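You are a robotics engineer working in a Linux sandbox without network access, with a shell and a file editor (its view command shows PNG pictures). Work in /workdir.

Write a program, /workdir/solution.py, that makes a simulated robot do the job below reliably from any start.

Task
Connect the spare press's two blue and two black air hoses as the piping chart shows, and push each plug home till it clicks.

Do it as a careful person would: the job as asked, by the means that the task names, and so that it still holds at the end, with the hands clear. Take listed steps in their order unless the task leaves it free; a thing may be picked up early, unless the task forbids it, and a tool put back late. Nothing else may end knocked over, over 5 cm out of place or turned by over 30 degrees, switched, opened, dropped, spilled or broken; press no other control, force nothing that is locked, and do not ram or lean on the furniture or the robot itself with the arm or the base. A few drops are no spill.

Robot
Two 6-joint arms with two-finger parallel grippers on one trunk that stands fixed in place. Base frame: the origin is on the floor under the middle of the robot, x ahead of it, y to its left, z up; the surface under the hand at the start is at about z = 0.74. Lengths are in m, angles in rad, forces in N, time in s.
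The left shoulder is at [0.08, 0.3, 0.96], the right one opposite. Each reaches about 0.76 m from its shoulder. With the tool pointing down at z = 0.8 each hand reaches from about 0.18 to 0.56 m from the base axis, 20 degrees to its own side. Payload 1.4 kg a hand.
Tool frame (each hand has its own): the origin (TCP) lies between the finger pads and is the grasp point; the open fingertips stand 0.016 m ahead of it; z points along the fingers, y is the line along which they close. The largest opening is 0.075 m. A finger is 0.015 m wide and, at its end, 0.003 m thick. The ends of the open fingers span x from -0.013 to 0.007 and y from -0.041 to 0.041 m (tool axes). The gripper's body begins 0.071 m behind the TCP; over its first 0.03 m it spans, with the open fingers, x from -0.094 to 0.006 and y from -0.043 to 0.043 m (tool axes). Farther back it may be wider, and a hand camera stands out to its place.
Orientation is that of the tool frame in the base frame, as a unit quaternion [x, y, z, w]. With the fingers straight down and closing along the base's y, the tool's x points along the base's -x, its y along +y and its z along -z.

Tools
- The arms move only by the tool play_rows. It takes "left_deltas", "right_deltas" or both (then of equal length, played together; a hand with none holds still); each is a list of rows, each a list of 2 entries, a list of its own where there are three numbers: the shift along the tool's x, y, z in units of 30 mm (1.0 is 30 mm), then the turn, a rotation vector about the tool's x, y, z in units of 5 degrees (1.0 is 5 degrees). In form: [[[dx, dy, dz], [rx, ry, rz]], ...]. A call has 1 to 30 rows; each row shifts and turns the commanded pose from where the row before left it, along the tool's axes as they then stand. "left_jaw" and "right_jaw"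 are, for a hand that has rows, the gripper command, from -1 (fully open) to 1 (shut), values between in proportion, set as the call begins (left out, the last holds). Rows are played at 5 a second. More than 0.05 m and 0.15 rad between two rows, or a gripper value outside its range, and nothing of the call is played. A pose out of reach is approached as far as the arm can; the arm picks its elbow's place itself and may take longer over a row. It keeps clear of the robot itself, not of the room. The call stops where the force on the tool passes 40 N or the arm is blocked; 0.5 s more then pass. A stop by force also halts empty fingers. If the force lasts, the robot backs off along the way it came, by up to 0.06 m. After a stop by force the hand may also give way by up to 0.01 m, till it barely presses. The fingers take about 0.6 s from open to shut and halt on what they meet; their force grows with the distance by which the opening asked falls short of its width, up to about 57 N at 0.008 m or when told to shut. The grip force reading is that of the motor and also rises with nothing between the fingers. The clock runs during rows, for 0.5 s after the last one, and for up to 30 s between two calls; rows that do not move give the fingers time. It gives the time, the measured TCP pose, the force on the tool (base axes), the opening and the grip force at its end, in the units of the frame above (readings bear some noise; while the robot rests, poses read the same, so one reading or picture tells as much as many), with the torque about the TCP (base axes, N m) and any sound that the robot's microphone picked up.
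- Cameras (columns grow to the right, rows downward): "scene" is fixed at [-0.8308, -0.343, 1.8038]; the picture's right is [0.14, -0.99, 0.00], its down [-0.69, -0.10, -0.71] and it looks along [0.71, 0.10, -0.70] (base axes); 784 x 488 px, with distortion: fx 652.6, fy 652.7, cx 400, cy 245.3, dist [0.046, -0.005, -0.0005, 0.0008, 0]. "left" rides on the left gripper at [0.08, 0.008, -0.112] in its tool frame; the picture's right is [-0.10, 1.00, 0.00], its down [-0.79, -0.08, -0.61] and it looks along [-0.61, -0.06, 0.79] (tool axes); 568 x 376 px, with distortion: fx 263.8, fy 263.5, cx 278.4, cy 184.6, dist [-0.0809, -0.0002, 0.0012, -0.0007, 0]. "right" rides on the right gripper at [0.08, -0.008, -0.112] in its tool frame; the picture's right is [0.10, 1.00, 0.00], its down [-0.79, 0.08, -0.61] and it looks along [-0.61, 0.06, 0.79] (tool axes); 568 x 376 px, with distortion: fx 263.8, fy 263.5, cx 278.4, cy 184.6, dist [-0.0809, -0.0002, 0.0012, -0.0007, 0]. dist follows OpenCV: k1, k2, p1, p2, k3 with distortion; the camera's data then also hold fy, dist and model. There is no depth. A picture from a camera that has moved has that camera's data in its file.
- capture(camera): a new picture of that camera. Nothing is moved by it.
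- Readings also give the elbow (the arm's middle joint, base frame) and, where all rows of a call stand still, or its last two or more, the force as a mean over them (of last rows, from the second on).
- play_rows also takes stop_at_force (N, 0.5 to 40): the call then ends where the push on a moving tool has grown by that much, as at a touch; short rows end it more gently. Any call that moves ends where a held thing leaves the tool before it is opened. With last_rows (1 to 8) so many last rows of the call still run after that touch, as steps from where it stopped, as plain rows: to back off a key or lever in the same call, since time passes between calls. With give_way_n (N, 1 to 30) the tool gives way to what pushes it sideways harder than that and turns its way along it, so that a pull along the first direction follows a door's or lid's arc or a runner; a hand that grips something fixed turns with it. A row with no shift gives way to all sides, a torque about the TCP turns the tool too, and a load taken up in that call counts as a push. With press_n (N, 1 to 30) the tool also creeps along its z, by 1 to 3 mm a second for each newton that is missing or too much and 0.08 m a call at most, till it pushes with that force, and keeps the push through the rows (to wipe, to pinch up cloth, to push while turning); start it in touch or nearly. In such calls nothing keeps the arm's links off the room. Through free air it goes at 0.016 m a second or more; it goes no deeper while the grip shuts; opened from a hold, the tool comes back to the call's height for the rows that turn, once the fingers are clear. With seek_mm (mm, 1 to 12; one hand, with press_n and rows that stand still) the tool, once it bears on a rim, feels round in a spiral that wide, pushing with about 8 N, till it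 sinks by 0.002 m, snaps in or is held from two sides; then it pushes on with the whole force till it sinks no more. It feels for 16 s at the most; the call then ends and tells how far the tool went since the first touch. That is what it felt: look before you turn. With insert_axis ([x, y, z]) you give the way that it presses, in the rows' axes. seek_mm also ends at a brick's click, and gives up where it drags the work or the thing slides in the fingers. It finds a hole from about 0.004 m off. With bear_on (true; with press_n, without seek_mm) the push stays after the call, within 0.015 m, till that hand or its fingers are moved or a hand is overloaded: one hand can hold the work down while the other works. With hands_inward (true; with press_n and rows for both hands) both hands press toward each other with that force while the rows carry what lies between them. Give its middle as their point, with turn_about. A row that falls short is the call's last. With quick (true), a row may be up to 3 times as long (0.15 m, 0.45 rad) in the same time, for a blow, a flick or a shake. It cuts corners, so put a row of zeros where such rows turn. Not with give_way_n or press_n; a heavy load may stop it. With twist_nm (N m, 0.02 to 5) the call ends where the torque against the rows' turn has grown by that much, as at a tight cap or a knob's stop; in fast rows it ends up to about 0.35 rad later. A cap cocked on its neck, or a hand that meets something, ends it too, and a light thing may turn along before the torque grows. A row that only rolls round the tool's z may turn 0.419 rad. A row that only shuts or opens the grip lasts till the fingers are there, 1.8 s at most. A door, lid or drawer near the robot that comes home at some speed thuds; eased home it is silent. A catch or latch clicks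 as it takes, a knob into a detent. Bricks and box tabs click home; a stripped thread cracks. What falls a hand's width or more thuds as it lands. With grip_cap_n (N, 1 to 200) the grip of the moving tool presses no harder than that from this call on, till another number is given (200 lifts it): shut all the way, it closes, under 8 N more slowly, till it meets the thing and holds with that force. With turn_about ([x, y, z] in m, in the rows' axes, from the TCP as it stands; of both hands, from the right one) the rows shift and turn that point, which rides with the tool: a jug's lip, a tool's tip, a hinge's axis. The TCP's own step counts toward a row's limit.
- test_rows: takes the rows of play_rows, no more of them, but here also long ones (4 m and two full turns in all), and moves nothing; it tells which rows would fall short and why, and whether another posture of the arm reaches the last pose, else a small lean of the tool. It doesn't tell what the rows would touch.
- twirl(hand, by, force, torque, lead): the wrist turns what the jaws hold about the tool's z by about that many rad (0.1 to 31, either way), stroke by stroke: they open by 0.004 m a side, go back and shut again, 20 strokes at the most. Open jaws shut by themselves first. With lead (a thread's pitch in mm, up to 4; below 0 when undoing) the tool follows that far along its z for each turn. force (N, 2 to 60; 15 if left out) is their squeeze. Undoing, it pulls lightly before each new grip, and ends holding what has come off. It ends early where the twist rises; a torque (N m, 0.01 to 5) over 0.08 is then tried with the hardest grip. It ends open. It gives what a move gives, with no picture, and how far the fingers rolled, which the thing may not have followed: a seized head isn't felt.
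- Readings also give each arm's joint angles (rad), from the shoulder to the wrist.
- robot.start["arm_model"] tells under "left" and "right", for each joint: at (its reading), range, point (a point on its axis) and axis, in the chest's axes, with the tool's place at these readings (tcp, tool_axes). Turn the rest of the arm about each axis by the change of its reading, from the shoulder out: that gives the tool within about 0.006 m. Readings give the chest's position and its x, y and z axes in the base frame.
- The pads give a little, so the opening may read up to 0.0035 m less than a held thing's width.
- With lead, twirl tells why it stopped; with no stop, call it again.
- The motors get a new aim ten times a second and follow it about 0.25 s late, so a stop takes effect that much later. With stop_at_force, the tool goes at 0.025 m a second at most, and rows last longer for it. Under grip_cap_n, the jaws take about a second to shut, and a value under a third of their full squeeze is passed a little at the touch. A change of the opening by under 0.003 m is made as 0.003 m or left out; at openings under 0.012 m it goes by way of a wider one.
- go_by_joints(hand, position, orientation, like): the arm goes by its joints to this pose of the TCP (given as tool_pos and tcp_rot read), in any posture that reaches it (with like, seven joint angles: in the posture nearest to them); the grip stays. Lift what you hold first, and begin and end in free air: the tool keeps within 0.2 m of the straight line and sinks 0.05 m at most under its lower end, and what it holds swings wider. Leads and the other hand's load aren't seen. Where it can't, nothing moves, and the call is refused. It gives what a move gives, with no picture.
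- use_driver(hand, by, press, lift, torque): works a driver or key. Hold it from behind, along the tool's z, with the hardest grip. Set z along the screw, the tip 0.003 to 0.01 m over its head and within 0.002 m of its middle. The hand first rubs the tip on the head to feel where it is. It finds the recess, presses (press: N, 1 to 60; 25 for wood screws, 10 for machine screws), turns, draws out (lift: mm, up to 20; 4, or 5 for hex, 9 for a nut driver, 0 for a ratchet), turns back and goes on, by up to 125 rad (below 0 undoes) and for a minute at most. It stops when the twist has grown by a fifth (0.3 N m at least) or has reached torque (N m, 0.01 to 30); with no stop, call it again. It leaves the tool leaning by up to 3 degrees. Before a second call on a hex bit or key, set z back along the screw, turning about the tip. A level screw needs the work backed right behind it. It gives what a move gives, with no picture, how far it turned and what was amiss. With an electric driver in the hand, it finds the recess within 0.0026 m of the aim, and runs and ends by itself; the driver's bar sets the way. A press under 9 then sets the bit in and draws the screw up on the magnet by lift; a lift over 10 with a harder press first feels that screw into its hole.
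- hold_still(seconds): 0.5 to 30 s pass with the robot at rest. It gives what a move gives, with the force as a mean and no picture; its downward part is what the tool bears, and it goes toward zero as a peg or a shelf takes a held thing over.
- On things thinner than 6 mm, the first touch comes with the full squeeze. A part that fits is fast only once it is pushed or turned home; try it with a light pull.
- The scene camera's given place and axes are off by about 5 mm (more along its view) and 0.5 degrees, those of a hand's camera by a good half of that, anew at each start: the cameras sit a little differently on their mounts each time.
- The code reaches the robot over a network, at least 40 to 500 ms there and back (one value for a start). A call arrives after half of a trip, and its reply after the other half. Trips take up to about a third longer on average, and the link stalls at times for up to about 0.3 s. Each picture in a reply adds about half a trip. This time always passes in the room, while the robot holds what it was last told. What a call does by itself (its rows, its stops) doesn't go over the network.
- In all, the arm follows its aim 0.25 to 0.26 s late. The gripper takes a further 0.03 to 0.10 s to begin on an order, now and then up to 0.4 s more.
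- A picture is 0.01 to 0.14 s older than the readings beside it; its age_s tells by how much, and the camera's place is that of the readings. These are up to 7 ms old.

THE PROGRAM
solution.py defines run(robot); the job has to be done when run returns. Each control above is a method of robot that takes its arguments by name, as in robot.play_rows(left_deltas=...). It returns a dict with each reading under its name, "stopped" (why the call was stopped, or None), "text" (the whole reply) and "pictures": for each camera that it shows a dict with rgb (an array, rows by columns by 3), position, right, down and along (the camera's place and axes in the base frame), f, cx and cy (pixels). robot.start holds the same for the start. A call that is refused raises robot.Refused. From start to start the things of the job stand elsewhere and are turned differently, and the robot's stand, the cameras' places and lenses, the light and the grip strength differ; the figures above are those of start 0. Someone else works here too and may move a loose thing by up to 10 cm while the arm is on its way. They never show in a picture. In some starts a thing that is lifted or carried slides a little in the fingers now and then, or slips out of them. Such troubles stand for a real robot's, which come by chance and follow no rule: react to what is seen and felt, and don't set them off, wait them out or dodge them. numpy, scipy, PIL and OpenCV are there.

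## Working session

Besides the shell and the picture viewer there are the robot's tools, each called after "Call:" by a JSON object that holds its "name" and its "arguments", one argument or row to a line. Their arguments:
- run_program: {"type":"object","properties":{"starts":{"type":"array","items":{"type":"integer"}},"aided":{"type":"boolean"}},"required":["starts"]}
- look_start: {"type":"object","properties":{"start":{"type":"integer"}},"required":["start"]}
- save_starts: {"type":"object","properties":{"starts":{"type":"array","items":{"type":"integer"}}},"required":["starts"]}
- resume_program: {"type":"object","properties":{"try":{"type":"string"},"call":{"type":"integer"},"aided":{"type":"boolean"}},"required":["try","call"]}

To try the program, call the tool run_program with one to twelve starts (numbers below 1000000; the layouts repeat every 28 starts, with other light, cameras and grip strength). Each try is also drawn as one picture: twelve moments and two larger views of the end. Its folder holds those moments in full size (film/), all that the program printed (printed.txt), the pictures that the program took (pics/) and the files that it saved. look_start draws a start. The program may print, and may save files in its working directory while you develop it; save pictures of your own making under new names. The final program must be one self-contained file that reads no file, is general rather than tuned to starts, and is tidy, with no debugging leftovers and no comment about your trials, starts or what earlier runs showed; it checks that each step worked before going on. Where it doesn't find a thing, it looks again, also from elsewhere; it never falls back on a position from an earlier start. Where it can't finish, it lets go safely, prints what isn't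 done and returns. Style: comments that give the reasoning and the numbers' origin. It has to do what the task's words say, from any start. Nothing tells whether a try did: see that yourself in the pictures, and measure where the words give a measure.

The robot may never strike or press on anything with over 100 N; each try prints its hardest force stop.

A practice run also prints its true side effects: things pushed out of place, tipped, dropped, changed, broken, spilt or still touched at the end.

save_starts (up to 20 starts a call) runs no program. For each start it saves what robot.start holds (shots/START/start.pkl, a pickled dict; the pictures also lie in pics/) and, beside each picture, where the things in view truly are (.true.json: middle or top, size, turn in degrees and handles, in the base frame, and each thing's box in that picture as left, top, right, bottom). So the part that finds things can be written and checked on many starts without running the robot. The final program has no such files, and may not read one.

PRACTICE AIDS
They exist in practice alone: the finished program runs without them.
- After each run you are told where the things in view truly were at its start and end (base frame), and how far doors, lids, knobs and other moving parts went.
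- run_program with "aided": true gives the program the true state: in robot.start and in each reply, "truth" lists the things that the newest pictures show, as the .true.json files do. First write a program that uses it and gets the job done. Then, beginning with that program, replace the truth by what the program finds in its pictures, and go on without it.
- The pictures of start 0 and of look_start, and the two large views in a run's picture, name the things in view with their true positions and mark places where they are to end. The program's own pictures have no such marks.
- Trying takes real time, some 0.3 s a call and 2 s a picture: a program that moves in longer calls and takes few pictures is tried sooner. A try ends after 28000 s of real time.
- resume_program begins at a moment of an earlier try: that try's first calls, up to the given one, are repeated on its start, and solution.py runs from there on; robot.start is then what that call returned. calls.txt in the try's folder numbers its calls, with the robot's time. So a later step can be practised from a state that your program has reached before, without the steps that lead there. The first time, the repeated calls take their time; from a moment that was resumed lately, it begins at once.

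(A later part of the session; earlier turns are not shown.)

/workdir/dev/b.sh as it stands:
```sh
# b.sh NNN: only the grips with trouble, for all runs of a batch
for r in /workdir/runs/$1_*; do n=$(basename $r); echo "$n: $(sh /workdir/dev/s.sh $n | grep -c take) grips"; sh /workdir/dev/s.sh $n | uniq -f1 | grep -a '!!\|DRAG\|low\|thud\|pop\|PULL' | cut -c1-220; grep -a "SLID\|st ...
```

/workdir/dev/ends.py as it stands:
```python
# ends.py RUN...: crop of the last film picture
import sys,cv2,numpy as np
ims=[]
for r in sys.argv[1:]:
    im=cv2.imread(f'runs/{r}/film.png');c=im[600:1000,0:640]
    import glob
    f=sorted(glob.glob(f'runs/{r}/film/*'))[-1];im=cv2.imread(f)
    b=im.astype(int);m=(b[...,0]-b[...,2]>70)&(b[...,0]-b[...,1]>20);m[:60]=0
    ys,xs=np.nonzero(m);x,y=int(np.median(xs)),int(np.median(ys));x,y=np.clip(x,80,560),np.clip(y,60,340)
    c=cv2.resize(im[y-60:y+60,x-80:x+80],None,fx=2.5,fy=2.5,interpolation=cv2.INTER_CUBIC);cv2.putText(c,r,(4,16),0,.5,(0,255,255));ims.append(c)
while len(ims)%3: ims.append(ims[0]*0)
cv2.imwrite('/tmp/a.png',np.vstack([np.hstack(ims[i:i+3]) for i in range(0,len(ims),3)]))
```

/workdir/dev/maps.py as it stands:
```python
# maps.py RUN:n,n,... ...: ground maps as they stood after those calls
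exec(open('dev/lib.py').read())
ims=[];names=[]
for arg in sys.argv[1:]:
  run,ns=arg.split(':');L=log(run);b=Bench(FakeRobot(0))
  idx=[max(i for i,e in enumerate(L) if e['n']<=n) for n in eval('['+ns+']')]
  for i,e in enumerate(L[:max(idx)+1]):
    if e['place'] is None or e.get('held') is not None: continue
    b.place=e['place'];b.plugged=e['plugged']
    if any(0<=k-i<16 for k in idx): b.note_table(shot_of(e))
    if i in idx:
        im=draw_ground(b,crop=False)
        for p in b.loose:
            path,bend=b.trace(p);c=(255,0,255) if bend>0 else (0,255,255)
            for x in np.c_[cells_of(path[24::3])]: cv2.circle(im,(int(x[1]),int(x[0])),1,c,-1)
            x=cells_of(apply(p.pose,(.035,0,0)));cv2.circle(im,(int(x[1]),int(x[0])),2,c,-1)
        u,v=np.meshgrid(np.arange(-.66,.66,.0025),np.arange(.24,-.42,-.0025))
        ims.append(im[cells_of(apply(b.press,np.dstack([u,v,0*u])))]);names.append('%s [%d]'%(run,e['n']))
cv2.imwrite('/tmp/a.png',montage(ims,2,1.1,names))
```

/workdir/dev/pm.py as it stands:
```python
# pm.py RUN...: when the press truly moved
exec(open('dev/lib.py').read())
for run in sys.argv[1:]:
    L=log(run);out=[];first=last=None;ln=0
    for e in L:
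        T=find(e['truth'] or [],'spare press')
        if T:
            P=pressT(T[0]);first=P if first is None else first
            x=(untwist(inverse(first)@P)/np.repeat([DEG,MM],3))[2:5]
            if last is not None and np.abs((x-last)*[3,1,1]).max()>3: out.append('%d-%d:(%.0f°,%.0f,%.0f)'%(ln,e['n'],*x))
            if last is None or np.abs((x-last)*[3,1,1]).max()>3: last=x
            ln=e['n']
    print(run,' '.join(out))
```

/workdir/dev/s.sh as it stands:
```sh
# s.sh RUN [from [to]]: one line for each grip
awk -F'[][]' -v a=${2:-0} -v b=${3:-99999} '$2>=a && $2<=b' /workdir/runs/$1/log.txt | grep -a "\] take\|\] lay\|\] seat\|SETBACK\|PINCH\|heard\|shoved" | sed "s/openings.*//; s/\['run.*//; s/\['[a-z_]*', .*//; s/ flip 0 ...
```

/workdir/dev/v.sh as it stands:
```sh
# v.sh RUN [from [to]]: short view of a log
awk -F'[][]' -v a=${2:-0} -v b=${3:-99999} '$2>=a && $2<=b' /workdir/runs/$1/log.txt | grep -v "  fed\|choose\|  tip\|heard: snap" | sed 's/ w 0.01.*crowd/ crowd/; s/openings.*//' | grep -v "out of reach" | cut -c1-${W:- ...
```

Call:
{"name": "run_program", "arguments": {
  "starts": [121,123,125,133,156,139,158,160],
  "aided": true
}}

```text
start 121: the program ran to its end; ended at 1625 s after 954 calls; force stops 0; side effects: none; picture: runs/064_start121/film.png
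truly, at the start (base frame, m): blue air hose middle [0.397, 0.055, 0.744]; blue hose plug middle [0.314, -0.021, 0.747], turned -60.0 degrees; blue hose plug middle [0.293, 0.013, 0.747], turned -68.0 degrees; blue air hose middle [0.365, 0.192, 0.744]; blue hose plug middle [0.359, 0.079, 0.747], turned -16.0 degrees; blue hose plug middle [0.319, 0.089, 0.747], turned -25.0 degrees; black air hose middle [-0.161, 0.597, 0.744]; black hose plug middle [-0.073, 0.669, 0.747], turned 117.0 degrees; black hose plug middle [-0.054, 0.633, 0.747], turned 109.0 degrees; black air hose middle [-0.062, 0.566, 0.744]; black hose plug middle [0.01, 0.654, 0.747], turned 128.0 degrees; black hose plug middle [0.036, 0.622, 0.747], turned 120.0 degrees; spare press middle [0.239, 0.46, 0.787], turned -53.0 degrees; piping chart middle [0.443, 0.583, 0.873], turned -45.0 degrees
truly, at the end (base frame, m): blue air hose middle [0.197, 0.327, 0.778]; blue hose plug middle [0.323, 0.298, 0.786], turned 120.0 degrees; blue hose plug middle [0.208, 0.455, 0.786], turned 129.0 degrees; blue air hose middle [0.072, 0.478, 0.779]; blue hose plug middle [0.187, 0.484, 0.786], turned 123.0 degrees; blue hose plug middle [0.112, 0.587, 0.786], turned 128.0 degrees; black air hose middle [0.194, 0.301, 0.783]; black hose plug middle [0.3, 0.329, 0.786], turned 124.0 degrees; black hose plug middle [0.248, 0.401, 0.786], turned 128.0 degrees; black air hose middle [0.108, 0.437, 0.772]; black hose plug middle [0.227, 0.429, 0.785], turned 120.0 degrees; black hose plug middle [0.135, 0.554, 0.785], turned 129.0 degrees; spare press middle [0.274, 0.484, 0.787], turned -54.0 degrees; piping chart middle [0.458, 0.589, 0.873], turned -49.0 degrees
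All eight plugs have clicked home.
cpu 98 moves 5 shift [-1. -1. 40.]

start 123: the program ran to its end; ended at 1669 s after 944 calls; force stops 0; side effects: none; picture: runs/064_start123/film.png
truly, at the start (base frame, m): blue air hose middle [0.36, 0.161, 0.744]; blue hose plug middle [0.293, 0.07, 0.747], turned -50.0 degrees; blue hose plug middle [0.264, 0.101, 0.747], turned -58.0 degrees; blue air hose middle [0.501, 0.175, 0.745]; blue hose plug middle [0.412, 0.107, 0.747], turned -66.0 degrees; blue hose plug middle [0.395, 0.139, 0.747], turned -69.0 degrees; black air hose middle [-0.058, 0.516, 0.744]; black hose plug middle [-0.004, 0.616, 0.747], turned 137.0 degrees; black hose plug middle [0.03, 0.589, 0.747], turned 129.0 degrees; black air hose middle [-0.025, 0.577, 0.748]; black hose plug middle [0.028, 0.676, 0.747], turned 138.0 degrees; black hose plug middle [0.061, 0.652, 0.747], turned 132.0 degrees; spare press middle [0.245, 0.467, 0.787], turned -54.0 degrees; piping chart middle [0.455, 0.575, 0.873], turned -42.0 degrees
truly, at the end (base frame, m): blue air hose middle [0.079, 0.49, 0.777]; blue hose plug middle [0.194, 0.492, 0.786], turned 120.0 degrees; blue hose plug middle [0.121, 0.597, 0.785], turned 127.0 degrees; blue air hose middle [0.2, 0.335, 0.777]; blue hose plug middle [0.325, 0.303, 0.786], turned 119.0 degrees; blue hose plug middle [0.214, 0.463, 0.786], turned 129.0 degrees; black air hose middle [0.189, 0.318, 0.783]; black hose plug middle [0.303, 0.335, 0.786], turned 123.0 degrees; black hose plug middle [0.253, 0.408, 0.786], turned 125.0 degrees; black air hose middle [0.114, 0.447, 0.774]; black hose plug middle [0.232, 0.436, 0.785], turned 118.0 degrees; black hose plug middle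 [0.144, 0.564, 0.785], turned 128.0 degrees; spare press middle [0.281, 0.49, 0.787], turned -55.0 degrees; piping chart middle [0.472, 0.583, 0.873], turned -46.0 degrees
All eight plugs have clicked home.
cpu 99 moves 5 shift [ 1. -1. 39.]

start 125: the program ran to its end; ended at 2078 s after 1108 calls; force stops 0; side effects: none; picture: runs/064_start125/film.png
truly, at the start (base frame, m): blue air hose middle [0.359, 0.106, 0.744]; blue hose plug middle [0.292, 0.014, 0.747], turned -49.0 degrees; blue hose plug middle [0.263, 0.046, 0.747], turned -57.0 degrees; blue air hose middle [0.449, 0.292, 0.748]; blue hose plug middle [0.435, 0.18, 0.747], turned -20.0 degrees; blue hose plug middle [0.394, 0.194, 0.748], turned -31.0 degrees; black air hose middle [-0.085, 0.635, 0.744]; black hose plug middle [-0.021, 0.729, 0.747], turned 133.0 degrees; black hose plug middle [0.008, 0.699, 0.747], turned 125.0 degrees; black air hose middle [-0.031, 0.554, 0.744]; black hose plug middle [0.042, 0.641, 0.747], turned 126.0 degrees; black hose plug middle [0.068, 0.608, 0.747], turned 118.0 degrees; spare press middle [0.247, 0.447, 0.787], turned -49.0 degrees; piping chart middle [0.459, 0.595, 0.873], turned -44.0 degrees
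truly, at the end (base frame, m): blue air hose middle [0.077, 0.447, 0.778]; blue hose plug middle [0.191, 0.462, 0.786], turned 128.0 degrees; blue hose plug middle [0.107, 0.559, 0.785], turned 133.0 degrees; blue air hose middle [0.214, 0.307, 0.777]; blue hose plug middle [0.342, 0.289, 0.786], turned 124.0 degrees; blue hose plug middle [0.214, 0.436, 0.786], turned 134.0 degrees; black air hose middle [0.21, 0.284, 0.782]; black hose plug middle [0.316, 0.319, 0.786], turned 127.0 degrees; black hose plug middle [0.258, 0.385, 0.786], turned 132.0 degrees; black air hose middle [0.117, 0.41, 0.772]; black hose plug middle [0.235, 0.411, 0.785], turned 125.0 degrees; black hose plug middle [0.133, 0.528, 0.785], turned 134.0 degrees; spare press middle [0.278, 0.47, 0.787], turned -49.0 degrees; piping chart middle [0.459, 0.595, 0.873], turned -44.0 degrees
All eight plugs have clicked home.
cpu 129 moves 6 shift [ 1.  3. 39.]

start 133: the program ran to its end; ended at 1467 s after 900 calls; force stops 0; side effects: none; picture: runs/064_start133/film.png
truly, at the start (base frame, m): blue air hose middle [0.418, 0.08, 0.744]; blue hose plug middle [0.341, -0.003, 0.747], turned -55.0 degrees; blue hose plug middle [0.317, 0.03, 0.747], turned -63.0 degrees; blue air hose middle [0.41, 0.222, 0.744]; blue hose plug middle [0.36, 0.121, 0.747], turned -39.0 degrees; blue hose plug middle [0.327, 0.145, 0.747], turned -47.0 degrees; black air hose middle [-0.086, 0.635, 0.745]; black hose plug middle [-0.022, 0.729, 0.747], turned 132.0 degrees; black hose plug middle [0.007, 0.7, 0.747], turned 125.0 degrees; black air hose middle [-0.052, 0.568, 0.744]; black hose plug middle [0.023, 0.653, 0.747], turned 125.0 degrees; black hose plug middle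 [0.048, 0.619, 0.747], turned 117.0 degrees; spare press middle [0.242, 0.469, 0.787], turned -56.0 degrees; piping chart middle [0.449, 0.584, 0.873], turned -44.0 degrees
truly, at the end (base frame, m): blue air hose middle [0.074, 0.504, 0.779]; blue hose plug middle [0.189, 0.499, 0.786], turned 118.0 degrees; blue hose plug middle [0.124, 0.609, 0.786], turned 122.0 degrees; blue air hose middle [0.185, 0.343, 0.777]; blue hose plug middle [0.307, 0.301, 0.786], turned 114.0 degrees; blue hose plug middle [0.207, 0.469, 0.786], turned 124.0 degrees; black air hose middle [0.178, 0.318, 0.783]; black hose plug middle [0.287, 0.335, 0.786], turned 119.0 degrees; black hose plug middle [0.242, 0.411, 0.786], turned 122.0 degrees; black air hose middle [0.106, 0.459, 0.773]; black hose plug middle [0.224, 0.441, 0.785], turned 114.0 degrees; black hose plug middle [0.144, 0.574, 0.785], turned 123.0 degrees; spare press middle [0.276, 0.491, 0.787], turned -59.0 degrees; piping chart middle [0.458, 0.588, 0.873], turned -47.0 degrees
All eight plugs have clicked home.
cpu 89 moves 5 shift [-3.  3. 38.]

start 156: the program ran to its end; ended at 1586 s after 839 calls; force stops 0; side effects: none; picture: runs/064_start156/film.png
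truly, at the start (base frame, m): blue air hose middle [0.072, -0.648, 0.745]; blue hose plug middle [-0.057, -0.62, 0.747], turned -120.0 degrees; blue hose plug middle [0.065, -0.515, 0.747], turned -176.0 degrees; blue air hose middle [-0.049, -0.537, 0.744]; blue hose plug middle [-0.12, -0.447, 0.747], turned -155.0 degrees; blue hose plug middle [-0.084, -0.429, 0.747], turned -161.0 degrees; black air hose middle [0.492, -0.058, 0.744]; black hose plug middle [0.586, -0.121, 0.747], turned 43.0 degrees; black hose plug middle [0.557, -0.15, 0.747], turned 35.0 degrees; black air hose middle [0.328, -0.084, 0.744]; black hose plug middle [0.442, -0.077, 0.747], turned 81.0 degrees; black hose plug middle [0.436, -0.118, 0.747], turned 72.0 degrees; spare press middle [0.279, -0.431, 0.787], turned -140.0 degrees; piping chart middle [0.464, -0.562, 0.873], turned -142.0 degrees
truly, at the end (base frame, m): blue air hose middle [0.243, -0.272, 0.774]; blue hose plug middle [0.277, -0.381, 0.786], turned 50.0 degrees; blue hose plug middle [0.358, -0.281, 0.786], turned 52.0 degrees; blue air hose middle [0.128, -0.429, 0.774]; blue hose plug middle [0.131, -0.559, 0.786], turned 43.0 degrees; blue hose plug middle [0.255, -0.408, 0.786], turned 53.0 degrees; black air hose middle [0.104, -0.43, 0.777]; black hose plug middle [0.156, -0.528, 0.786], turned 48.0 degrees; black hose plug middle [0.212, -0.46, 0.785], turned 52.0 degrees; black air hose middle [0.211, -0.316, 0.772]; black hose plug middle [0.234, -0.433, 0.785], turned 45.0 degrees; black hose plug middle [0.332, -0.313, 0.785], turned 54.0 degrees; spare press middle [0.299, -0.465, 0.787], turned -129.0 degrees; piping chart middle [0.482, -0.572, 0.873], turned -137.0 degrees
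All eight plugs have clicked home.
cpu 91 moves 4 shift [ 9.  7. 39.]

start 139: the program ran to its end; ended at 1594 s after 926 calls; force stops 1, the hardest at 40 N; side effects: none; picture: runs/064_start139/film.png
truly, at the start (base frame, m): blue air hose middle [-0.035, -0.464, 0.745]; blue hose plug middle [-0.149, -0.476, 0.747], turned -96.0 degrees; blue hose plug middle [-0.145, -0.436, 0.747], turned -100.0 degrees; blue air hose middle [0.111, -0.566, 0.745]; blue hose plug middle [0.009, -0.516, 0.747], turned -132.0 degrees; blue hose plug middle [0.049, -0.467, 0.754], turned -154.0 degrees; black air hose middle [0.349, -0.022, 0.747]; black hose plug middle [0.462, -0.046, 0.748], turned 67.0 degrees; black hose plug middle [0.44, -0.084, 0.75], turned 57.0 degrees; black air hose middle [0.439, -0.089, 0.746]; black hose plug middle [0.505, -0.183, 0.747], turned 21.0 degrees; black hose plug middle [0.469, -0.199, 0.747], turned 24.0 degrees; spare press middle [0.32, -0.419, 0.787], turned -143.0 degrees; piping chart middle [0.457, -0.574, 0.873], turned -135.0 degrees
truly, at the end (base frame, m): blue air hose middle [0.168, -0.407, 0.772]; blue hose plug middle [0.168, -0.538, 0.786], turned 40.0 degrees; blue hose plug middle [0.299, -0.394, 0.786], turned 51.0 degrees; blue air hose middle [0.295, -0.256, 0.775]; blue hose plug middle [0.323, -0.368, 0.786], turned 46.0 degrees; blue hose plug middle [0.408, -0.273, 0.785], turned 49.0 degrees; black air hose middle [0.146, -0.41, 0.776]; black hose plug middle [0.194, -0.509, 0.786], turned 44.0 degrees; black hose plug middle [0.253, -0.444, 0.785], turned 50.0 degrees; black air hose middle [0.258, -0.298, 0.765]; black hose plug middle [0.277, -0.417, 0.785], turned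 26.0 degrees; black hose plug middle [0.381, -0.303, 0.786], turned 40.0 degrees; spare press middle [0.34, -0.453, 0.787], turned -132.0 degrees; piping chart middle [0.467, -0.584, 0.873], turned -131.0 degrees
All eight plugs have clicked home.
cpu 93 moves 5 shift [10.  6. 36.]

start 158: the program ran to its end; ended at 2520 s after 1436 calls; force stops 0; side effects: air hose blue2 is still touched; air hose black1 is still touched; picture: runs/064_start158/film.png
truly, at the start (base frame, m): blue air hose middle [-0.04, -0.552, 0.747]; blue hose plug middle [-0.152, -0.525, 0.747], turned -118.0 degrees; blue hose plug middle [-0.132, -0.489, 0.747], turned -127.0 degrees; blue hose plug middle [0.001, -0.525, 0.747], turned -86.0 degrees; blue hose plug middle [0.008, -0.486, 0.747], turned -89.0 degrees; black air hose middle [0.493, -0.057, 0.746]; black hose plug middle [0.588, -0.12, 0.747], turned 43.0 degrees; black hose plug middle [0.559, -0.148, 0.747], turned 35.0 degrees; black air hose middle [0.418, -0.065, 0.744]; black hose plug middle [0.495, -0.149, 0.747], turned 28.0 degrees; black hose plug middle [0.46, -0.17, 0.747], turned 22.0 degrees; spare press middle [0.279, -0.438, 0.789], turned -137.0 degrees; piping chart middle [0.486, -0.559, 0.873], turned -130.0 degrees
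truly, at the end (base frame, m): blue air hose middle [0.234, -0.277, 0.773]; blue hose plug middle [0.271, -0.386, 0.786], turned 52.0 degrees; blue hose plug middle [0.349, -0.284, 0.785], turned 54.0 degrees; blue air hose middle [0.151, -0.45, 0.804]; blue hose plug middle [0.132, -0.569, 0.785], turned -144.0 degrees; blue hose plug middle [0.249, -0.415, 0.786], turned 60.0 degrees; black air hose middle [0.095, -0.451, 0.79]; black hose plug middle [0.156, -0.538, 0.786], turned 50.0 degrees; black hose plug middle [0.209, -0.468, 0.786], turned 57.0 degrees; black air hose middle [0.203, -0.323, 0.771]; black hose plug middle [0.23, -0.439, 0.786], turned 47.0 degrees; black hose plug middle [0.324, -0.316, 0.785], turned 56.0 degrees; spare press middle [0.296, -0.47, 0.787], turned -127.0 degrees; piping chart middle [0.488, -0.559, 0.873], turned -130.0 degrees
All eight plugs have clicked home.
cpu 147 moves 12 shift [10. 10. 34.]

start 160: the program ran to its end; ended at 1691 s after 1004 calls; force stops 0; side effects: none; picture: runs/064_start160/film.png
truly, at the start (base frame, m): blue air hose middle [-0.049, -0.499, 0.744]; blue hose plug middle [-0.148, -0.442, 0.747], turned -133.0 degrees; blue hose plug middle [-0.122, -0.412, 0.747], turned -141.0 degrees; blue air hose middle [0.088, -0.589, 0.745]; blue hose plug middle [-0.024, -0.569, 0.747], turned -119.0 degrees; blue hose plug middle [-0.011, -0.532, 0.747], turned 11.0 degrees; black air hose middle [0.375, -0.022, 0.744]; black hose plug middle [0.488, -0.028, 0.747], turned 74.0 degrees; black hose plug middle [0.479, -0.068, 0.747], turned 66.0 degrees; black air hose middle [0.357, -0.106, 0.744]; black hose plug middle [0.468, -0.128, 0.747], turned 66.0 degrees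; black hose plug middle [0.453, -0.166, 0.747], turned 58.0 degrees; spare press middle [0.272, -0.431, 0.789], turned -123.0 degrees; piping chart middle [0.445, -0.609, 0.873], turned -138.0 degrees
truly, at the end (base frame, m): blue air hose middle [0.405, -0.128, 0.746]; blue hose plug middle [0.495, -0.2, 0.748], turned 90.0 degrees; blue hose plug middle [0.495, -0.177, 0.747], turned 42.0 degrees; blue air hose middle [0.06, -0.557, 0.78]; blue hose plug middle [-0.047, -0.606, 0.75], turned 34.0 degrees; blue hose plug middle [0.153, -0.573, 0.785], turned 39.0 degrees; black air hose middle [0.375, -0.022, 0.744]; black hose plug middle [0.488, -0.028, 0.747], turned 74.0 degrees; black hose plug middle [0.479, -0.068, 0.747], turned 66.0 degrees; black air hose middle [0.194, -0.318, 0.779]; black hose plug middle [0.235, -0.431, 0.786], turned 56.0 degrees; black hose plug middle [0.313, -0.296, 0.786], turned 62.0 degrees; spare press middle [0.304, -0.452, 0.787], turned -120.0 degrees; piping chart middle [0.451, -0.613, 0.873], turned -136.0 degrees
Not done: blue plug in port 2, black plug in port RIGHT B, black plug in port 4, blue plug in port LEFT A, blue plug in port 1
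cpu 109 moves 6 shift [ 3.  3. 37.]
```

```bash
cd /workdir; sh dev/b.sh 064 | cut -c1-200; sh dev/s.sh 064_start160 | uniq -f1 | cut -c1-200; python3 dev/pm.py 064_start121 064_start123 064_start125 064_start133 064_start156 064_start139 064_start158 064_start160
```

```text
064_start121: 13 grips
064_start123: 13 grips
064_start125: 15 grips
[621] take black (368,-48,-22) left p12 c0.06 | seat RIGHT B | !! sits badly in the fingers  | lay (359,-39,-14) low
[657]   SLID [ 0.   0.   0.  -2.8 -0.3 -3. ]
064_start133: 13 grips
[435]   SLID [ 0.   0.   0.  -0.5 -0.1 -0.6]
064_start139: 14 grips
[722] take blue (-235,-91,-42) right p12 c0.07 | !! does not show in the fingers  | lay (-280,-120,-14) low
[88]    > ['stopped in row 8 (right hand): the force on the tool passed its limit at 40 N 
064_start156: 12 grips
064_start158: 23 grips
[37] take blue (261,-122,-145) right p18 c0.75 | !! does not show in the fingers 
[99] take blue (266,-121,-135) right p12 roll 10 c0.31 | lay (280,39,-89) PULL 0.22
[295] take black (-267,-142,46) right p12 c0.02 | seat 3 | !! does not go into port 3  | lay (-280,-79,45) low
[575] take blue (363,-190,-165) right p12 c0.73 | PINCH 0.17 | !! the hose is not where it was 
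[932] take blue (215,-184,-59) right p-10 c0.12 | lay (400,-199,-74) low
[74]    > ['stopped in row 1 (right hand): the held thing left the tool; the commanded pos
064_start160: 15 grips
[33] take blue (277,-166,-167) right p24 c1.07 | lay (280,18,-90) PULL 0.19
[84] take blue (413,-114,-138) right p12 c0.15 | lay (363,-219,-140) PULL 0.1
[433] take blue (415,-313,-4) right p12 c0.02 | PINCH 0.17 | !! the hose is not where it was 
[576] take blue (316,-224,-141) right p12 c0.07 | seat 2 | !! sits badly in the fingers  | lay (359,-159,-59) low
[688] take blue (346,-165,-130) right p12 c0.42 | !! is not where it was 
[718] take blue (347,-166,-126) right p6 c0.25 | !! does not show in the fingers  | lay (359,-159,-59) low
[789] take blue (338,-165,-130) right p6 c0.16 | seat 2 | !! sits badly in the fingers  | lay (399,-240,-90) low
[900] take blue (324,-185,-166) right p12 c0.22 | PINCH 0.17 | !! the hose is not where it was 
[929] take blue (287,-135,-118) right p12 c0.09 | PINCH 0.17 | !! the hose is not where it was 
[957] take blue (327,-199,178) right p-10 c0.50 | PINCH 0.17 | !! the fingers hold no hose, or more than one 

[33] take blue (277,-166,-167) right p24 c1.07 | lay (280,18,-90) PULL 0.19
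[84] take blue (413,-114,-138) right p12 c0.15 | lay (363,-219,-140) PULL 0.1
[187] shoved LEFT A 0.03 F 19.1953
[210] shoved RIGHT A 0.03 F 20.2855
[235] shoved RIGHT A 0.0247 F 19.1197
[257] shoved LEFT A 0.0176 F 18.1292
[265] take black (-320,-53,12) right p12 c0.07 | seat LEFT B | snap
[326] take black (-271,-141,49) right p6 c0.61 | seat 3 | snap
[380] take blue (273,-213,-158) right p12 c0.69 | PINCH 0.17 | lay (-354,-174,14) 
[433] take blue (415,-313,-4) right p12 c0.02 | PINCH 0.17 | !! the hose is not where it was 
[473] take blue (470,-318,44) right flip 1 p18 c0.13 | PINCH 0.17 | lay (365,-214,14) 
[513] take blue (354,-105,-38) right p12 c0.15 | seat RIGHT A | snap
[576] take blue (316,-224,-141) right p12 c0.07 | seat 2 | !! sits badly in the fingers  | lay (359,-159,-59) low
[688] take blue (346,-165,-130) right p12 c0.42 | !! is not where it was 
[718] take blue (347,-166,-126) right p6 c0.25 | !! does not show in the fingers  | lay (359,-159,-59) low
[789] take blue (338,-165,-130) right p6 c0.16 | seat 2 | !! sits badly in the fingers  | lay (399,-240,-90) low
[900] take blue (324,-185,-166) right p12 c0.22 | PINCH 0.17 | !! the hose is not where it was 
[929] take blue (287,-135,-118) right p12 c0.09 | PINCH 0.17 | !! the hose is not where it was 
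[957] take blue (327,-199,178) right p-10 c0.50 | PINCH 0.17 | !! the fingers hold no hose, or more than one 
[1004] shoved None -0.0272 F 22.5391
064_start121 36-58:(-5°,-1,18) 60-82:(-1°,2,34) 84-106:(3°,3,47) 108-132:(-3°,-0,66) 454-460:(-1°,1,73) 888-914:(4°,-1,57) 917-944:(-1°,2,42)
064_start123 35-56:(-5°,-2,15) 58-83:(0°,2,31) 85-108:(-4°,-1,45) 110-135:(0°,1,60) 443-449:(1°,2,63) 886-913:(-4°,4,50) 916-940:(-1°,3,43)
064_start125 47-71:(-5°,-1,17) 73-98:(0°,2,36) 100-127:(-4°,0,50) 129-150:(0°,3,62) 1050-1075:(-4°,6,51) 1078-1104:(0°,3,38)
064_start133 35-58:(5°,1,16) 60-85:(1°,-2,30) 87-109:(-3°,-3,41) 111-131:(0°,-1,52) 872-896:(-3°,1,40)
064_start156 48-75:(4°,2,15) 77-104:(9°,2,29) 106-127:(13°,2,45) 448-454:(14°,2,48) 812-835:(11°,7,39)
064_start139 39-66:(8°,3,27) 68-93:(14°,2,45) 190-196:(13°,2,45) 409-415:(14°,2,45) 823-829:(13°,1,47) 898-922:(11°,4,39)
064_start158 172-194:(6°,5,20) 196-222:(16°,9,55) 537-569:(10°,9,34)
064_start160 159-187:(-6°,-2,18) 189-210:(-2°,1,32) 212-235:(2°,3,43) 237-257:(-1°,2,52) 980-1004:(3°,0,38)
```

```bash
cd /workdir && sh dev/s.sh 064_start158 | uniq -f1 | cut -c1-200; python3 dev/ends.py 064_start158 064_start160
```

```text
[37] take blue (261,-122,-145) right p18 c0.75 | !! does not show in the fingers 
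[99] take blue (266,-121,-135) right p12 roll 10 c0.31 | lay (280,39,-89) PULL 0.22
[194] shoved RIGHT A 0.03 F 21.7183
[222] shoved RIGHT A 0.019 F 26.5953
[232] take black (-349,-37,-22) right p12 c0.51 | seat LEFT B | snap
[295] take black (-267,-142,46) right p12 c0.02 | seat 3 | !! does not go into port 3  | lay (-280,-79,45) low
[387] take black (-272,-93,35) right p12 c0.00 | seat 3 | snap
[481] take blue (242,-187,-130) right p12 c0.19 | PINCH 0.17 | lay (-360,-209,0) 
[532] take blue (249,-100,-165) right flip 1 p12 c0.03 | PINCH 0.17 | lay (365,-214,14) 
[575] take blue (363,-190,-165) right p12 c0.73 | PINCH 0.17 | !! the hose is not where it was 
[601] take blue (373,-114,26) right p12 c0.76 | PINCH 0.132 | lay (319,-291,0) 
[643] take blue (328,-335,-2) right p6 c0.01 | PINCH 0.17 | lay (314,-214,-14) 
[690] take blue (317,-208,0) right p12 c0.01 | PINCH 0.17 | lay (439,-250,0) 
[733] take blue (442,-246,4) right p12 c0.09 | PINCH 0.17 | lay (314,-174,-14) 
[779] take blue (310,-176,-3) right p12 c0.01 | PINCH 0.17 | lay (439,-330,0) 
[823] take blue (439,-340,7) right p12 c0.04 | PINCH 0.17 | lay (354,-214,-14) 
[866] take blue (331,-30,11) right p12 c0.03 | seat RIGHT A | snap
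[932] take blue (215,-184,-59) right p-10 c0.12 | lay (400,-199,-74) low
[986] take blue (347,-189,-35) right p12 c0.07 | seat 2 | snap
[1073] take black (-470,-159,22) right p18 c0.07 | PINCH 0.17 | lay (277,-233,-14) 
[1123] take black (367,-95,-41) right p12 c0.03 | seat RIGHT B | snap
[1201] take black (319,-157,-67) right p6 c0.12 | seat 4 | snap
[1258] take blue (-327,-221,16) right p12 c0.48 | PINCH 0.17 | lay (-400,-209,0) 
[1296] take blue (-289,-77,-31) right p12 c0.14 | seat LEFT A | snap
[1356] take blue (-295,-127,39) right p12 c0.03 | seat 1 | snap
```

View /tmp/a.png

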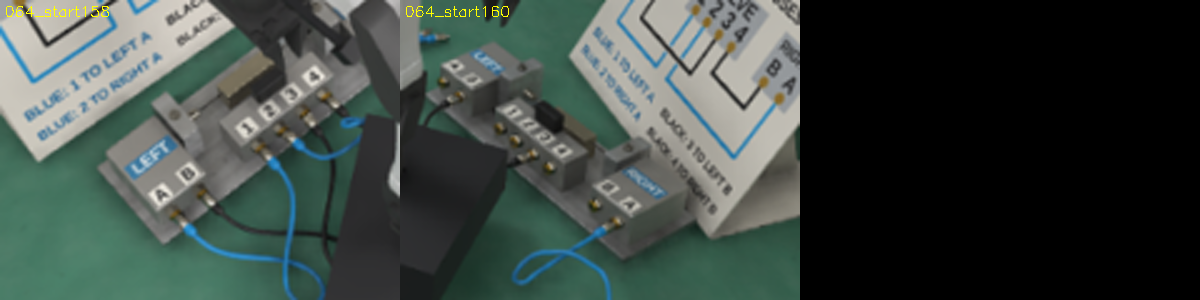

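```bash
cd /workdir && python3 dev/maps.py 064_start160:33,84,150,433,473,513,576,688
```

```text
(no output)
```

View /tmp/a.png

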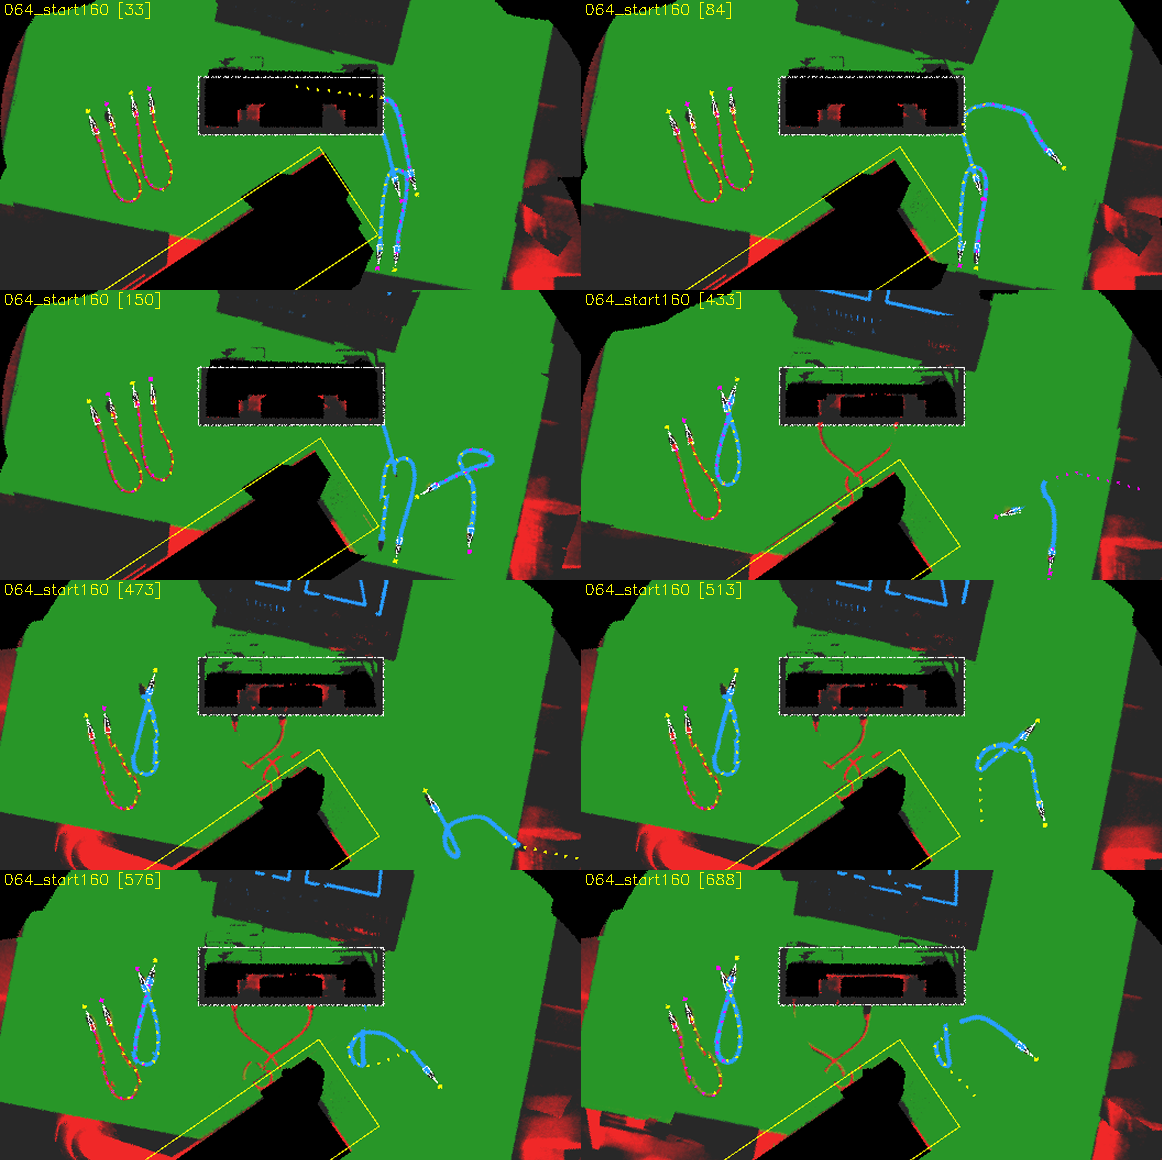

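```bash
cd /workdir && W=170 sh dev/v.sh 064_start160 50 135 | cut -c1-170 | head -80; cat dev/hook.py | head -120
```

```text
[50]  held [-0.7 -0.7 12.5] tilt -5.4 true (-4, 0.783) crowd 1.01 gt 0
[50] lay (280,18,-90) PULL 0.19
[65]   pushes 4:25.5/12^0.0 4:52.3/18^0.0 4:83.3/22^0.0 4:112.3/21^0.0 4:130.0/13^0.0 4:134.8/6^0.0 5:137.8/6^0.0 6:144.5/8^0.0 7:148.8/6^0.0 8:158.4/8^0.0 8:168.0/7^0.0 
[84] scan u(240,-177,-163)0.4 u(239,-333,176)0.1 u(202,-327,172)0.0 u(413,-114,-138)0.1 a(-356,-3,12)0.0 a(-317,3,7)0.0 a(-449,-44,22)0.3 a(-410,-29,14)0.1
[84] take blue (413,-114,-138) right flip 0 pitch 12 roll 0 crowd 0.15
[102]   touch True [ 0.6 -1.7 -7.1]
[120]  held [-10.7  -0.1  12.3] tilt -11.4 true (-10, 0.782) crowd 0.00 gt 0
[120] lay (363,-219,-140) PULL 0.1
[132]   pushes 4:7.1/1^0.0 5:18.6/6^0.0 4:26.1/6^0.0 5:31.5/5^0.0 6:36.9/5^0.0 7:41.5/5^0.0 8:45.8/4^0.0 9:49.5/3^0.0 10:56.2/5^0.0 11:60.8/4^0.0 12:133.2/32^0.0


# ================= development only
import pickle as _pk, traceback as _tb, time as _time, sys as _sys
np.set_printoptions(precision=4,suppress=True,linewidth=200)
LOG=[];NOW={'n':0,'truth':None};_OUT=open('log.txt','w')
def say(*a): print('[%d]'%NOW['n'],*[np.round(x,4) if isinstance(x,(float,np.floating)) else x for x in a],file=_OUT,flush=True)
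class Tap:
    def __init__(s,r): s._r=r;s.start=r.start;s.Refused=r.Refused
    def __getattr__(s,k):
        f=getattr(s._r,k)
        def g(**a):
            r=f(**a);NOW['n']+=1
            if k=='capture': NOW['truth']=r.get('truth');NOW['pic']=r['pictures'][a['camera']]
            else:
                x=[l for l in r['text'].split('\n') if not l.startswith(('left_','right_','chest','time','stops so')) and 'allow a turn' not in l and 'was blocked' not in l]
                if x: say('   >',[l[:150] for l in x])
            return r
        return g
_look=Arm.look
def _logged(arm):
    sh=_look(arm);b=NOW['bench']
    LOG.append(dict(n=NOW['n'],hand=arm.hand,pic={k:v for k,v in NOW['pic'].items() if k!='rgb'},png=cv2.imencode('.png',NOW['pic']['rgb'])[1],pose=sh.pose,view=None,opening=sh.opening,mount=arm.mount,q=arm.q,error=arm.error,place=b.place,truth=NOW['truth'],tool=arm.pose,plugged=set(b.plugged),held=arm.held))
    return sh
Arm.look=_logged
def _wrap(cls,name,before=None,after=None):
    f=getattr(cls,name)
    def g(s,*a,**k):
        if before: before(s,*a,**k)
        r=f(s,*a,**k)
        if after: after(s,r,*a,**k)
        return r
    setattr(cls,name,g)
def _b(s,r,*a,**k): NOW['bench']=s
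_wrap(Bench,'__init__',after=_b)
def _b(s,r,*a,**k): LOG[-1].update(pose=r.pose,view=r.view,place=s.place)
_wrap(Bench,'look',after=_b)
def _dir(t):
    y=(t['yaw']-90)*DEG;s=np.sin(t['tilt']*DEG);d=np.array([np.cos(y)*s,np.sin(y)*s,-np.cos(t['tilt']*DEG)]);return d*np.sign(d@NOW['bench'].press[:3,1])
def uvh(T): b=NOW['bench'];u,v,z=apply(inverse(b.press),T[:3,3])*1e3;return '(%d,%d,%d)'%(u,v,wrap(heading_of(T[:3,0])-b.place[2]-np.pi/2)/DEG)
def loose(): return ' '.join(p.colour[2]+uvh(p.pose)+'%.1f'%p.crowding for p in NOW['bench'].loose)
def true_plug(c):
    T=[t for t in NOW['truth'] or [] if 'plug' in t['name']]
    return min(T,key=lambda t:np.linalg.norm(t['centre']-c)) if T else None
def true_press():
    T=[t for t in NOW['truth'] or [] if t['name']=='spare press']
    return frame(spin(2,T[0]['yaw']*DEG),[*T[0]['centre'][:2],.74]) if T else None
def _b(s,r,port,*a,**k):
    t=true_plug((s.arm.pose@s.arm.held)[:3,3]);P=true_press();x=''
    if t and P is not None: x=' true %s dir %s press %s'%(((apply(inverse(P),t['centre']+.02*_dir(t))-mouth(port))*1e3).round(1),(_dir(t)@P[:3,:3]/DEG)[::2].round(),(P[:2,3]*1e3).round())
    say('  tip',(r[0]*1e3).round(1),((inverse(r[1])@s.arm.pose@s.arm.held)[:3,0]/DEG)[::2].round(),'' if LOG[-1]['view'] is not None else 'NOVIEW',x)
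_wrap(Handling,'depth',after=_b)
def _a(s,*a): g=s.grip;say('take',g.plug.colour,uvh(g.plug.pose),g.hand,'flip',g.flip,'pitch %d roll %d'%(round(g.pitch/DEG),round(g.roll/DEG)),'crowd %.2f'%g.plug.crowding)
_a0=_a
def _b(s,r,*a):
    a=s.arm;t=true_plug((a.pose@a.held)[:3,3])
    say(' held',(a.held[:3,3]*1e3).round(1),'tilt %.1f'%(np.arcsin((a.pose@a.held)[2,0])/DEG),'true',t and (t['tilt']-90,t['centre'][2]),'w',a.opening,'crowd %.2f'%s.grip.plug.crowding,'gt %.0f'%(s.grip.tilt/DEG))
_wrap(Handling,'take',_a,_b)
_wrap(Handling,'pinch',lambda s:(_a0(s),say('  PINCH',s.grip.plug.back)),lambda s,r:say('  w',s.arm.opening))
_wrap(Handling,'lay',lambda s,spot,*a,**k:say('lay',uvh(spot),a))
_wrap(Handling,'drag',lambda s,spot:say('lay',uvh(spot),'DRAG'),lambda s,r,spot:say('  dragged to',uvh(s.arm.pose)))
_wrap(Handling,'draw_out',lambda s,spot,n:say('lay',uvh(spot),'PULL',n))
_wrap(Handling,'seat',lambda s,port,*a:say('seat',port))
def _b(s,r,*a):
    s.arm.look();b=s.bench
    say('  duck',uvh(s.arm.pose@s.arm.held),'z %d'%((s.arm.pose@s.arm.held)[2,3]*1e3),*['%s%s^%d'%(t['name'][:3],(apply(inverse(b.press),t['centre'])*1e3+[0,0,740]).astype(int),t['top_z']*1e3) for t in NOW['truth'] or [] if 'air hose' in t['name']])
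_wrap(Handling,'duck',after=_b)
_wrap(Handling,'touch_down',after=lambda s,r,goal:(not r or abs(s.arm.pose[2,3]-goal[2,3])>.003) and say('  touch',r,((s.arm.pose[:3,3]-goal[:3,3])*1e3).round(1)))
def _a(s,*a): s._h=s.arm.held
def _b(s,r,*a):
    if s._h is not s.arm.held: say('  SLID',(untwist(inverse(s._h)@s.arm.held)/np.repeat([DEG,MM],3)).round(1))
_wrap(Handling,'check_hold',_a,_b)
def _b(s,r,line,point,force,*a,**k): NOW['F']=np.linalg.norm(force[:2]);NOW.setdefault('pushes',[]).append('%.0f:%.1f%s'%(NOW['F'],1e3*unit(force*[1,1,0])@(apply(s.pose,point)-apply(line,point)),('/%.0f'%(1e3*(apply(s.pose,point)-apply(line,point))[2]))+('B' if r else '')+'^%.1f'%force[2]))
_wrap(Arm,'push',after=_b)
_wrap(Arm,'relax',lambda s:NOW.get('pushes') and say('  pushes',*NOW.pop('pushes')))
_wrap(Job,'scan',after=lambda s,r,*a,**k:say('scan',loose()))
MOVES=[]
_play=Arm.play
def _p(s,aims,*a,**k):
    q=s.q;fr=_sys._getframe(1);r=_play(s,aims,*a,**k)
    if len(aims): MOVES.append(dict(n=NOW['n'],hand=s.hand,q0=q,aims=np.array(aims),q1=s.q,r=r,by=fr.f_code.co_name,free=fr.f_locals.get('free'),held=s.held is not None,lag=s.lag.copy(),goals=fr.f_locals.get('goals')))
    return r
Arm.play=_p
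def save(): _pk.dump(MOVES,open('moves.pkl','wb'));_pk.dump(LOG,open('log.pkl','wb'))
VERB=False
def _b(s,r,poses,*a,**k):
    if VERB: say('    follow',((s.pose[:3,3]-poses[-1][:3,3])*1e3).round(1),'dq',((s.q-s.joints(poses)[-1])*1e3).round(),'turn',((s.joints(poses)[-1]-s._q)*1e3).round(),'lag',(s.lag*1e3).round().ravel().astype(int))
def _a(s,*a,**k): s._q=s.q
_wrap(Arm,'follow',_a,_b)
def _b(s,r,t,sense,d,port=None):
    b=s.bench;P=true_press();say('shoved',port,d*sense,'F',NOW.get('F'),'moved',(untwist(inverse(b.chart)@b.press)/np.repeat([DEG,MM],3))[2:5].round(1),'err',None if P is None else ((b.press-P)[:2,3]*1e3).round(1),'room',[round(1e3*max(seat_room(b,h,p,SEAT_PITCHES[1]) for h in SIDE)) for p in PORT_U])
_wrap(Job,'shove',after=_b)
_wrap(Job,'room_wanted',after=lambda s,r:say('room wanted',r))
_si=Setback.__init__
def _b(s,why): _si(s,why);say('SETBACK',why,[f.name for f in _tb.extract_stack()[-7:-1] if f.name!='g'],'openings',[a.opening for a in NOW['bench'].arms.values()])
Setback.__init__=_b
def _b(s,r,plugs,port,*a): say('choose',port,a,'of',len(plugs),r[0] and (uvh(r[0].plug.pose),r[0].plug.back),None if r[1] is None else uvh(r[1]))
_wrap(Job,'choose',after=_b)
def _b(s,r,line,way): a=s.arm;t=apply(a.held,(TIP,0,0));say('  fed',((apply(a.pose,t)-apply(line,t))@s.bench.press[:3,:3]*1e3).round(1))
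_wrap(Handling,'feed',after=_b)
def run(robot):
    robot=Tap(robot);j=Job(robot);t0=_time.process_time()
    try: j.work();j.finish()
    except Exception: _tb.print_exc(file=_sys.stdout,limit=-3)
    b=j.bench;print('cpu %d'%(_time.process_time()-t0),'moves',sum(j.moves.values()),'shift',(untwist(inverse(b.chart)@b.press)/np.repeat([DEG,MM],3))[2:5].round());save()
print=lambda *a,_p=print,**k: None if str(a[0]).startswith('Setback:') else _p(*a,**k)
MOST_SETBACKS=8
```

```bash
cd /workdir && grep -E "pushes" runs/064_start160/log.txt | head -2 | cut -c1-600; for r in 063_start104 063_start108 063_start132 063_start130 064_start158 061_start76 061_start80 061_start102; do echo $r; grep -A1 -E "PULL" runs/$r/log.txt | grep -v '^--' | cut -c1-420; done; cat dev/last.py
```

```text
[65]   pushes 4:25.5/12^0.0 4:52.3/18^0.0 4:83.3/22^0.0 4:112.3/21^0.0 4:130.0/13^0.0 4:134.8/6^0.0 5:137.8/6^0.0 6:144.5/8^0.0 7:148.8/6^0.0 8:158.4/8^0.0 8:168.0/7^0.0 8:177.2/7^0.0 9:186.5/6^0.0 9:194.3/6^0.0
[132]   pushes 4:7.1/1^0.0 5:18.6/6^0.0 4:26.1/6^0.0 5:31.5/5^0.0 6:36.9/5^0.0 7:41.5/5^0.0 8:45.8/4^0.0 9:49.5/3^0.0 10:56.2/5^0.0 11:60.8/4^0.0 12:133.2/32^0.0
063_start104
[55] lay (280,36,-90) PULL 0.22
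[74]   pushes 4:36.5/17^0.0 4:67.9/20^0.0 4:97.2/19^0.0 4:121.0/15^0.0 4:132.5/8^0.0 4:136.8/4^0.0 5:141.3/3^0.0 6:145.9/3^0.0 7:149.3/1^0.0 9:157.0/6^0.0 9:165.9/7^0.0 9:178.8/8^0.0 9:186.3/3^0.0 9:194.0/4^0.0 10:200.9/2^0.0 10:206.7/2^0.0 11:212.4/1^0.0 12:289.6/53^0.0
063_start108
[66] lay (280,-73,-89) PULL 0.22
[90]   pushes 4:25.2/6^0.0 4:44.5/6^0.0 4:64.0/6^0.0 4:81.4/5^0.0 4:99.0/5^0.0 4:115.5/5^0.0 4:130.1/8^0.0 4:138.8/8^0.0 4:142.5/7^0.0 6:145.5/7^0.0 7:148.1/6^0.0 8:150.7/5^0.0 10:153.5/6^0.0 11:156.0/5^0.0 13:158.5/4^0.0 14:162.5/4^0.0 16:165.1/2^0.0 17:167.0/2^0.0 19:168.7/2^0.0 20:170.1/1^0.0 22:177.0/3^0.0 23:181.2/0^0.0 24:260.5/44^0.0
063_start132
[66] lay (280,-6,-90) PULL 0.22
[84]   pushes 4:29.2/13^0.0 4:61.5/18^0.0 4:92.2/18^0.0 4:119.7/18^0.0 4:133.9/10^0.0 4:140.2/4^0.0 5:144.3/4^0.0 6:149.7/4^0.0 7:157.8/6^0.0 7:164.4/5^0.0 8:174.3/6^0.0 8:185.3/6^0.0 8:191.6/3^0.0 8:199.2/5^0.0 9:206.8/4^0.0 9:210.6/2^0.0 11:220.0/4^0.0
[123] lay (280,-72,-90) PULL 0.25
[137]   pushes 4:26.5/12^0.0 4:60.7/20^0.0 4:96.4/21^0.0 4:131.1/22^0.0 4:164.0/23^0.0 4:191.0/19^0.0 4:205.8/13^0.0 4:211.8/7^0.0 5:215.3/5^0.0 6:218.1/5^0.0 8:220.6/5^0.0 9:226.9/6^0.0 10:292.0/53^0.0
063_start130
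[111] lay (280,0,-90) PULL 0.25
[112]    > ['stopped in row 1 (right hand): the held thing left the tool; the commanded pose is now the measured one']
[154] lay (280,-16,-89) PULL 0.25
[182]   pushes 4:-16.9/-4^0.0 9:-13.1/-3^0.0 11:-11.7/-2^0.0 12:-9.1/-2^0.0 14:-4.8/-2^0.0 15:-0.5/-1^0.0 16:8.2/1^0.0 16:23.5/5^0.0 15:39.1/7^0.0 14:99.3/36^0.0 4:118.4/13^0.0 4:134.6/12^0.0 4:149.5/12^0.0 4:160.6/9^0.0 4:167.3/7^0.0 5:172.0/6^0.0 6:174.3/6^0.0 7:176.0/5^0.0 9:177.3/6^0.0 11:179.0/3^0.0 12:180.4/3^0.0 14:181.4/2^0.0 16:181.8/2^0.0 18:182.4/2^0.0 20:182.8/2^0.0 22:183.2/2^0.0 23:183.3/1^0.0
064_start158
[120] lay (280,39,-89) PULL 0.22
[148]   pushes 4:28.8/10^0.0 4:48.9/8^0.0 4:56.7/3^0.0 4:59.4/0^0.0 6:61.6/-0^0.0 7:63.1/0^0.0 9:65.3/-1^0.0 11:67.0/-1^0.0 12:69.8/1^0.0 14:71.7/-0^0.0 15:78.3/0^0.0 16:89.2/2^0.0 16:98.7/1^0.0 16:109.0/2^0.0 16:118.6/1^0.0 16:130.4/0^0.0 16:141.0/1^0.0 16:150.5/-1^0.0 16:157.9/0^0.0 16:165.0/-2^0.0 17:170.9/-2^0.0 18:175.3/-4^0.0 19:179.1/-4^0.0 20:184.4/-2^0.0 21:189.5/-3^0.0 22:193.2/-3^0.0 23:194.8/-4^0.0
061_start76
[56] lay (280,26,-89) PULL 0.19
[71]   pushes 4:30.0/16^0.0 4:57.8/17^0.0 4:87.4/21^0.0 4:114.4/19^0.0 4:130.2/13^0.0 4:136.6/8^0.0 5:141.4/5^0.0 6:145.8/5^0.0 7:150.0/5^0.0 8:156.9/7^0.0 9:166.7/7^0.0 9:176.2/6^0.0 9:186.4/7^0.0 9:193.8/5^0.0
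[133] lay (278,-59,-90) PULL 0.19
[146]   pushes 4:24.6/11^0.0 4:39.3/8^0.0 4:46.0/5^0.0 5:48.9/3^0.0 6:52.9/3^0.0 7:56.0/3^0.0 9:59.2/2^0.0 10:61.7/1^0.0 12:66.9/3^0.0 12:146.9/45^0.0 4:181.4/22^0.0 4:213.0/23^0.0
061_start80
[66] lay (280,-76,-89) PULL 0.19
[90]   pushes 4:18.9/5^0.0 4:36.8/6^0.0 4:54.7/6^0.0 4:71.9/6^0.0 4:89.0/6^0.0 4:106.0/6^0.0 4:122.1/7^0.0 4:135.0/10^0.0 4:142.3/8^0.0 5:146.3/8^0.0 6:149.0/6^0.0 7:151.8/6^0.0 9:153.9/7^0.0 10:156.1/5^0.0 12:159.4/4^0.0 13:161.9/5^0.0 15:166.2/3^0.0 16:168.4/3^0.0 17:170.3/2^0.0 19:174.3/2^0.0 20:175.8/0^0.0 22:184.5/3^0.0 22:263.6/42^0.0
061_start102
[70] lay (280,39,-89) PULL 0.19
[97]   pushes 4:27.3/9^0.0 4:43.9/7^0.0 4:50.2/3^0.0 5:52.6/1^0.0 6:54.7/2^0.0 8:56.7/1^0.0 9:59.2/-0^0.0 11:61.2/-0^0.0 13:63.5/-0^0.0 14:66.9/-0^0.0 15:72.0/-0^0.0 16:79.6/2^0.0 17:88.5/1^0.0 17:98.5/2^0.0 17:107.5/1^0.0 17:119.2/2^0.0 17:130.0/1^0.0 17:136.0/1^0.0 18:144.2/2^0.0 18:152.2/1^0.0 18:157.0/-0^0.0 19:161.1/-0^0.0 21:166.3/0^0.0 22:169.6/-1^0.0 23:175.4/-0^0.0 24:181.2/-1^0.0
# last.py [c] RUN:n,n,a-b ...: montage of the pictures logged at those calls
exec(open('dev/lib.py').read())
args=sys.argv[1:];crop=args[0]=='c';args=args[crop:];ims=[];names=[]
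for arg in args:
  run,ns=arg.split(':');L=log(run);idx=[]
  for t in ns.split(','):
    if '-' in t: a,b=map(int,t.split('-'));idx+=[i for i,e in enumerate(L) if a<=e['n']<=b]
    else: idx.append(max(i for i,e in enumerate(L) if e['n']<=int(t)))
  for i in idx:
    e=L[i];sh=Shot(dict(e['pic'],rgb=cv2.imdecode(e['png'],1)),e['pose'],e['opening']);s=2 if crop else 1;im=big(sh.rgb,s)
    if e.get('held') is not None:
        P=inverse(e['held'])@e['mount'];dots(im,sh.project(plug_edges(P[:3,3],'blue').point,P),s,r=6)
    ims.append(im[160:460,420:700] if crop else im);names.append('%s [%d]'%(run[-7:],e['n']))
cv2.imwrite('/tmp/a.png',montage(ims,4 if crop else 3,1 if crop else .72,names))
```

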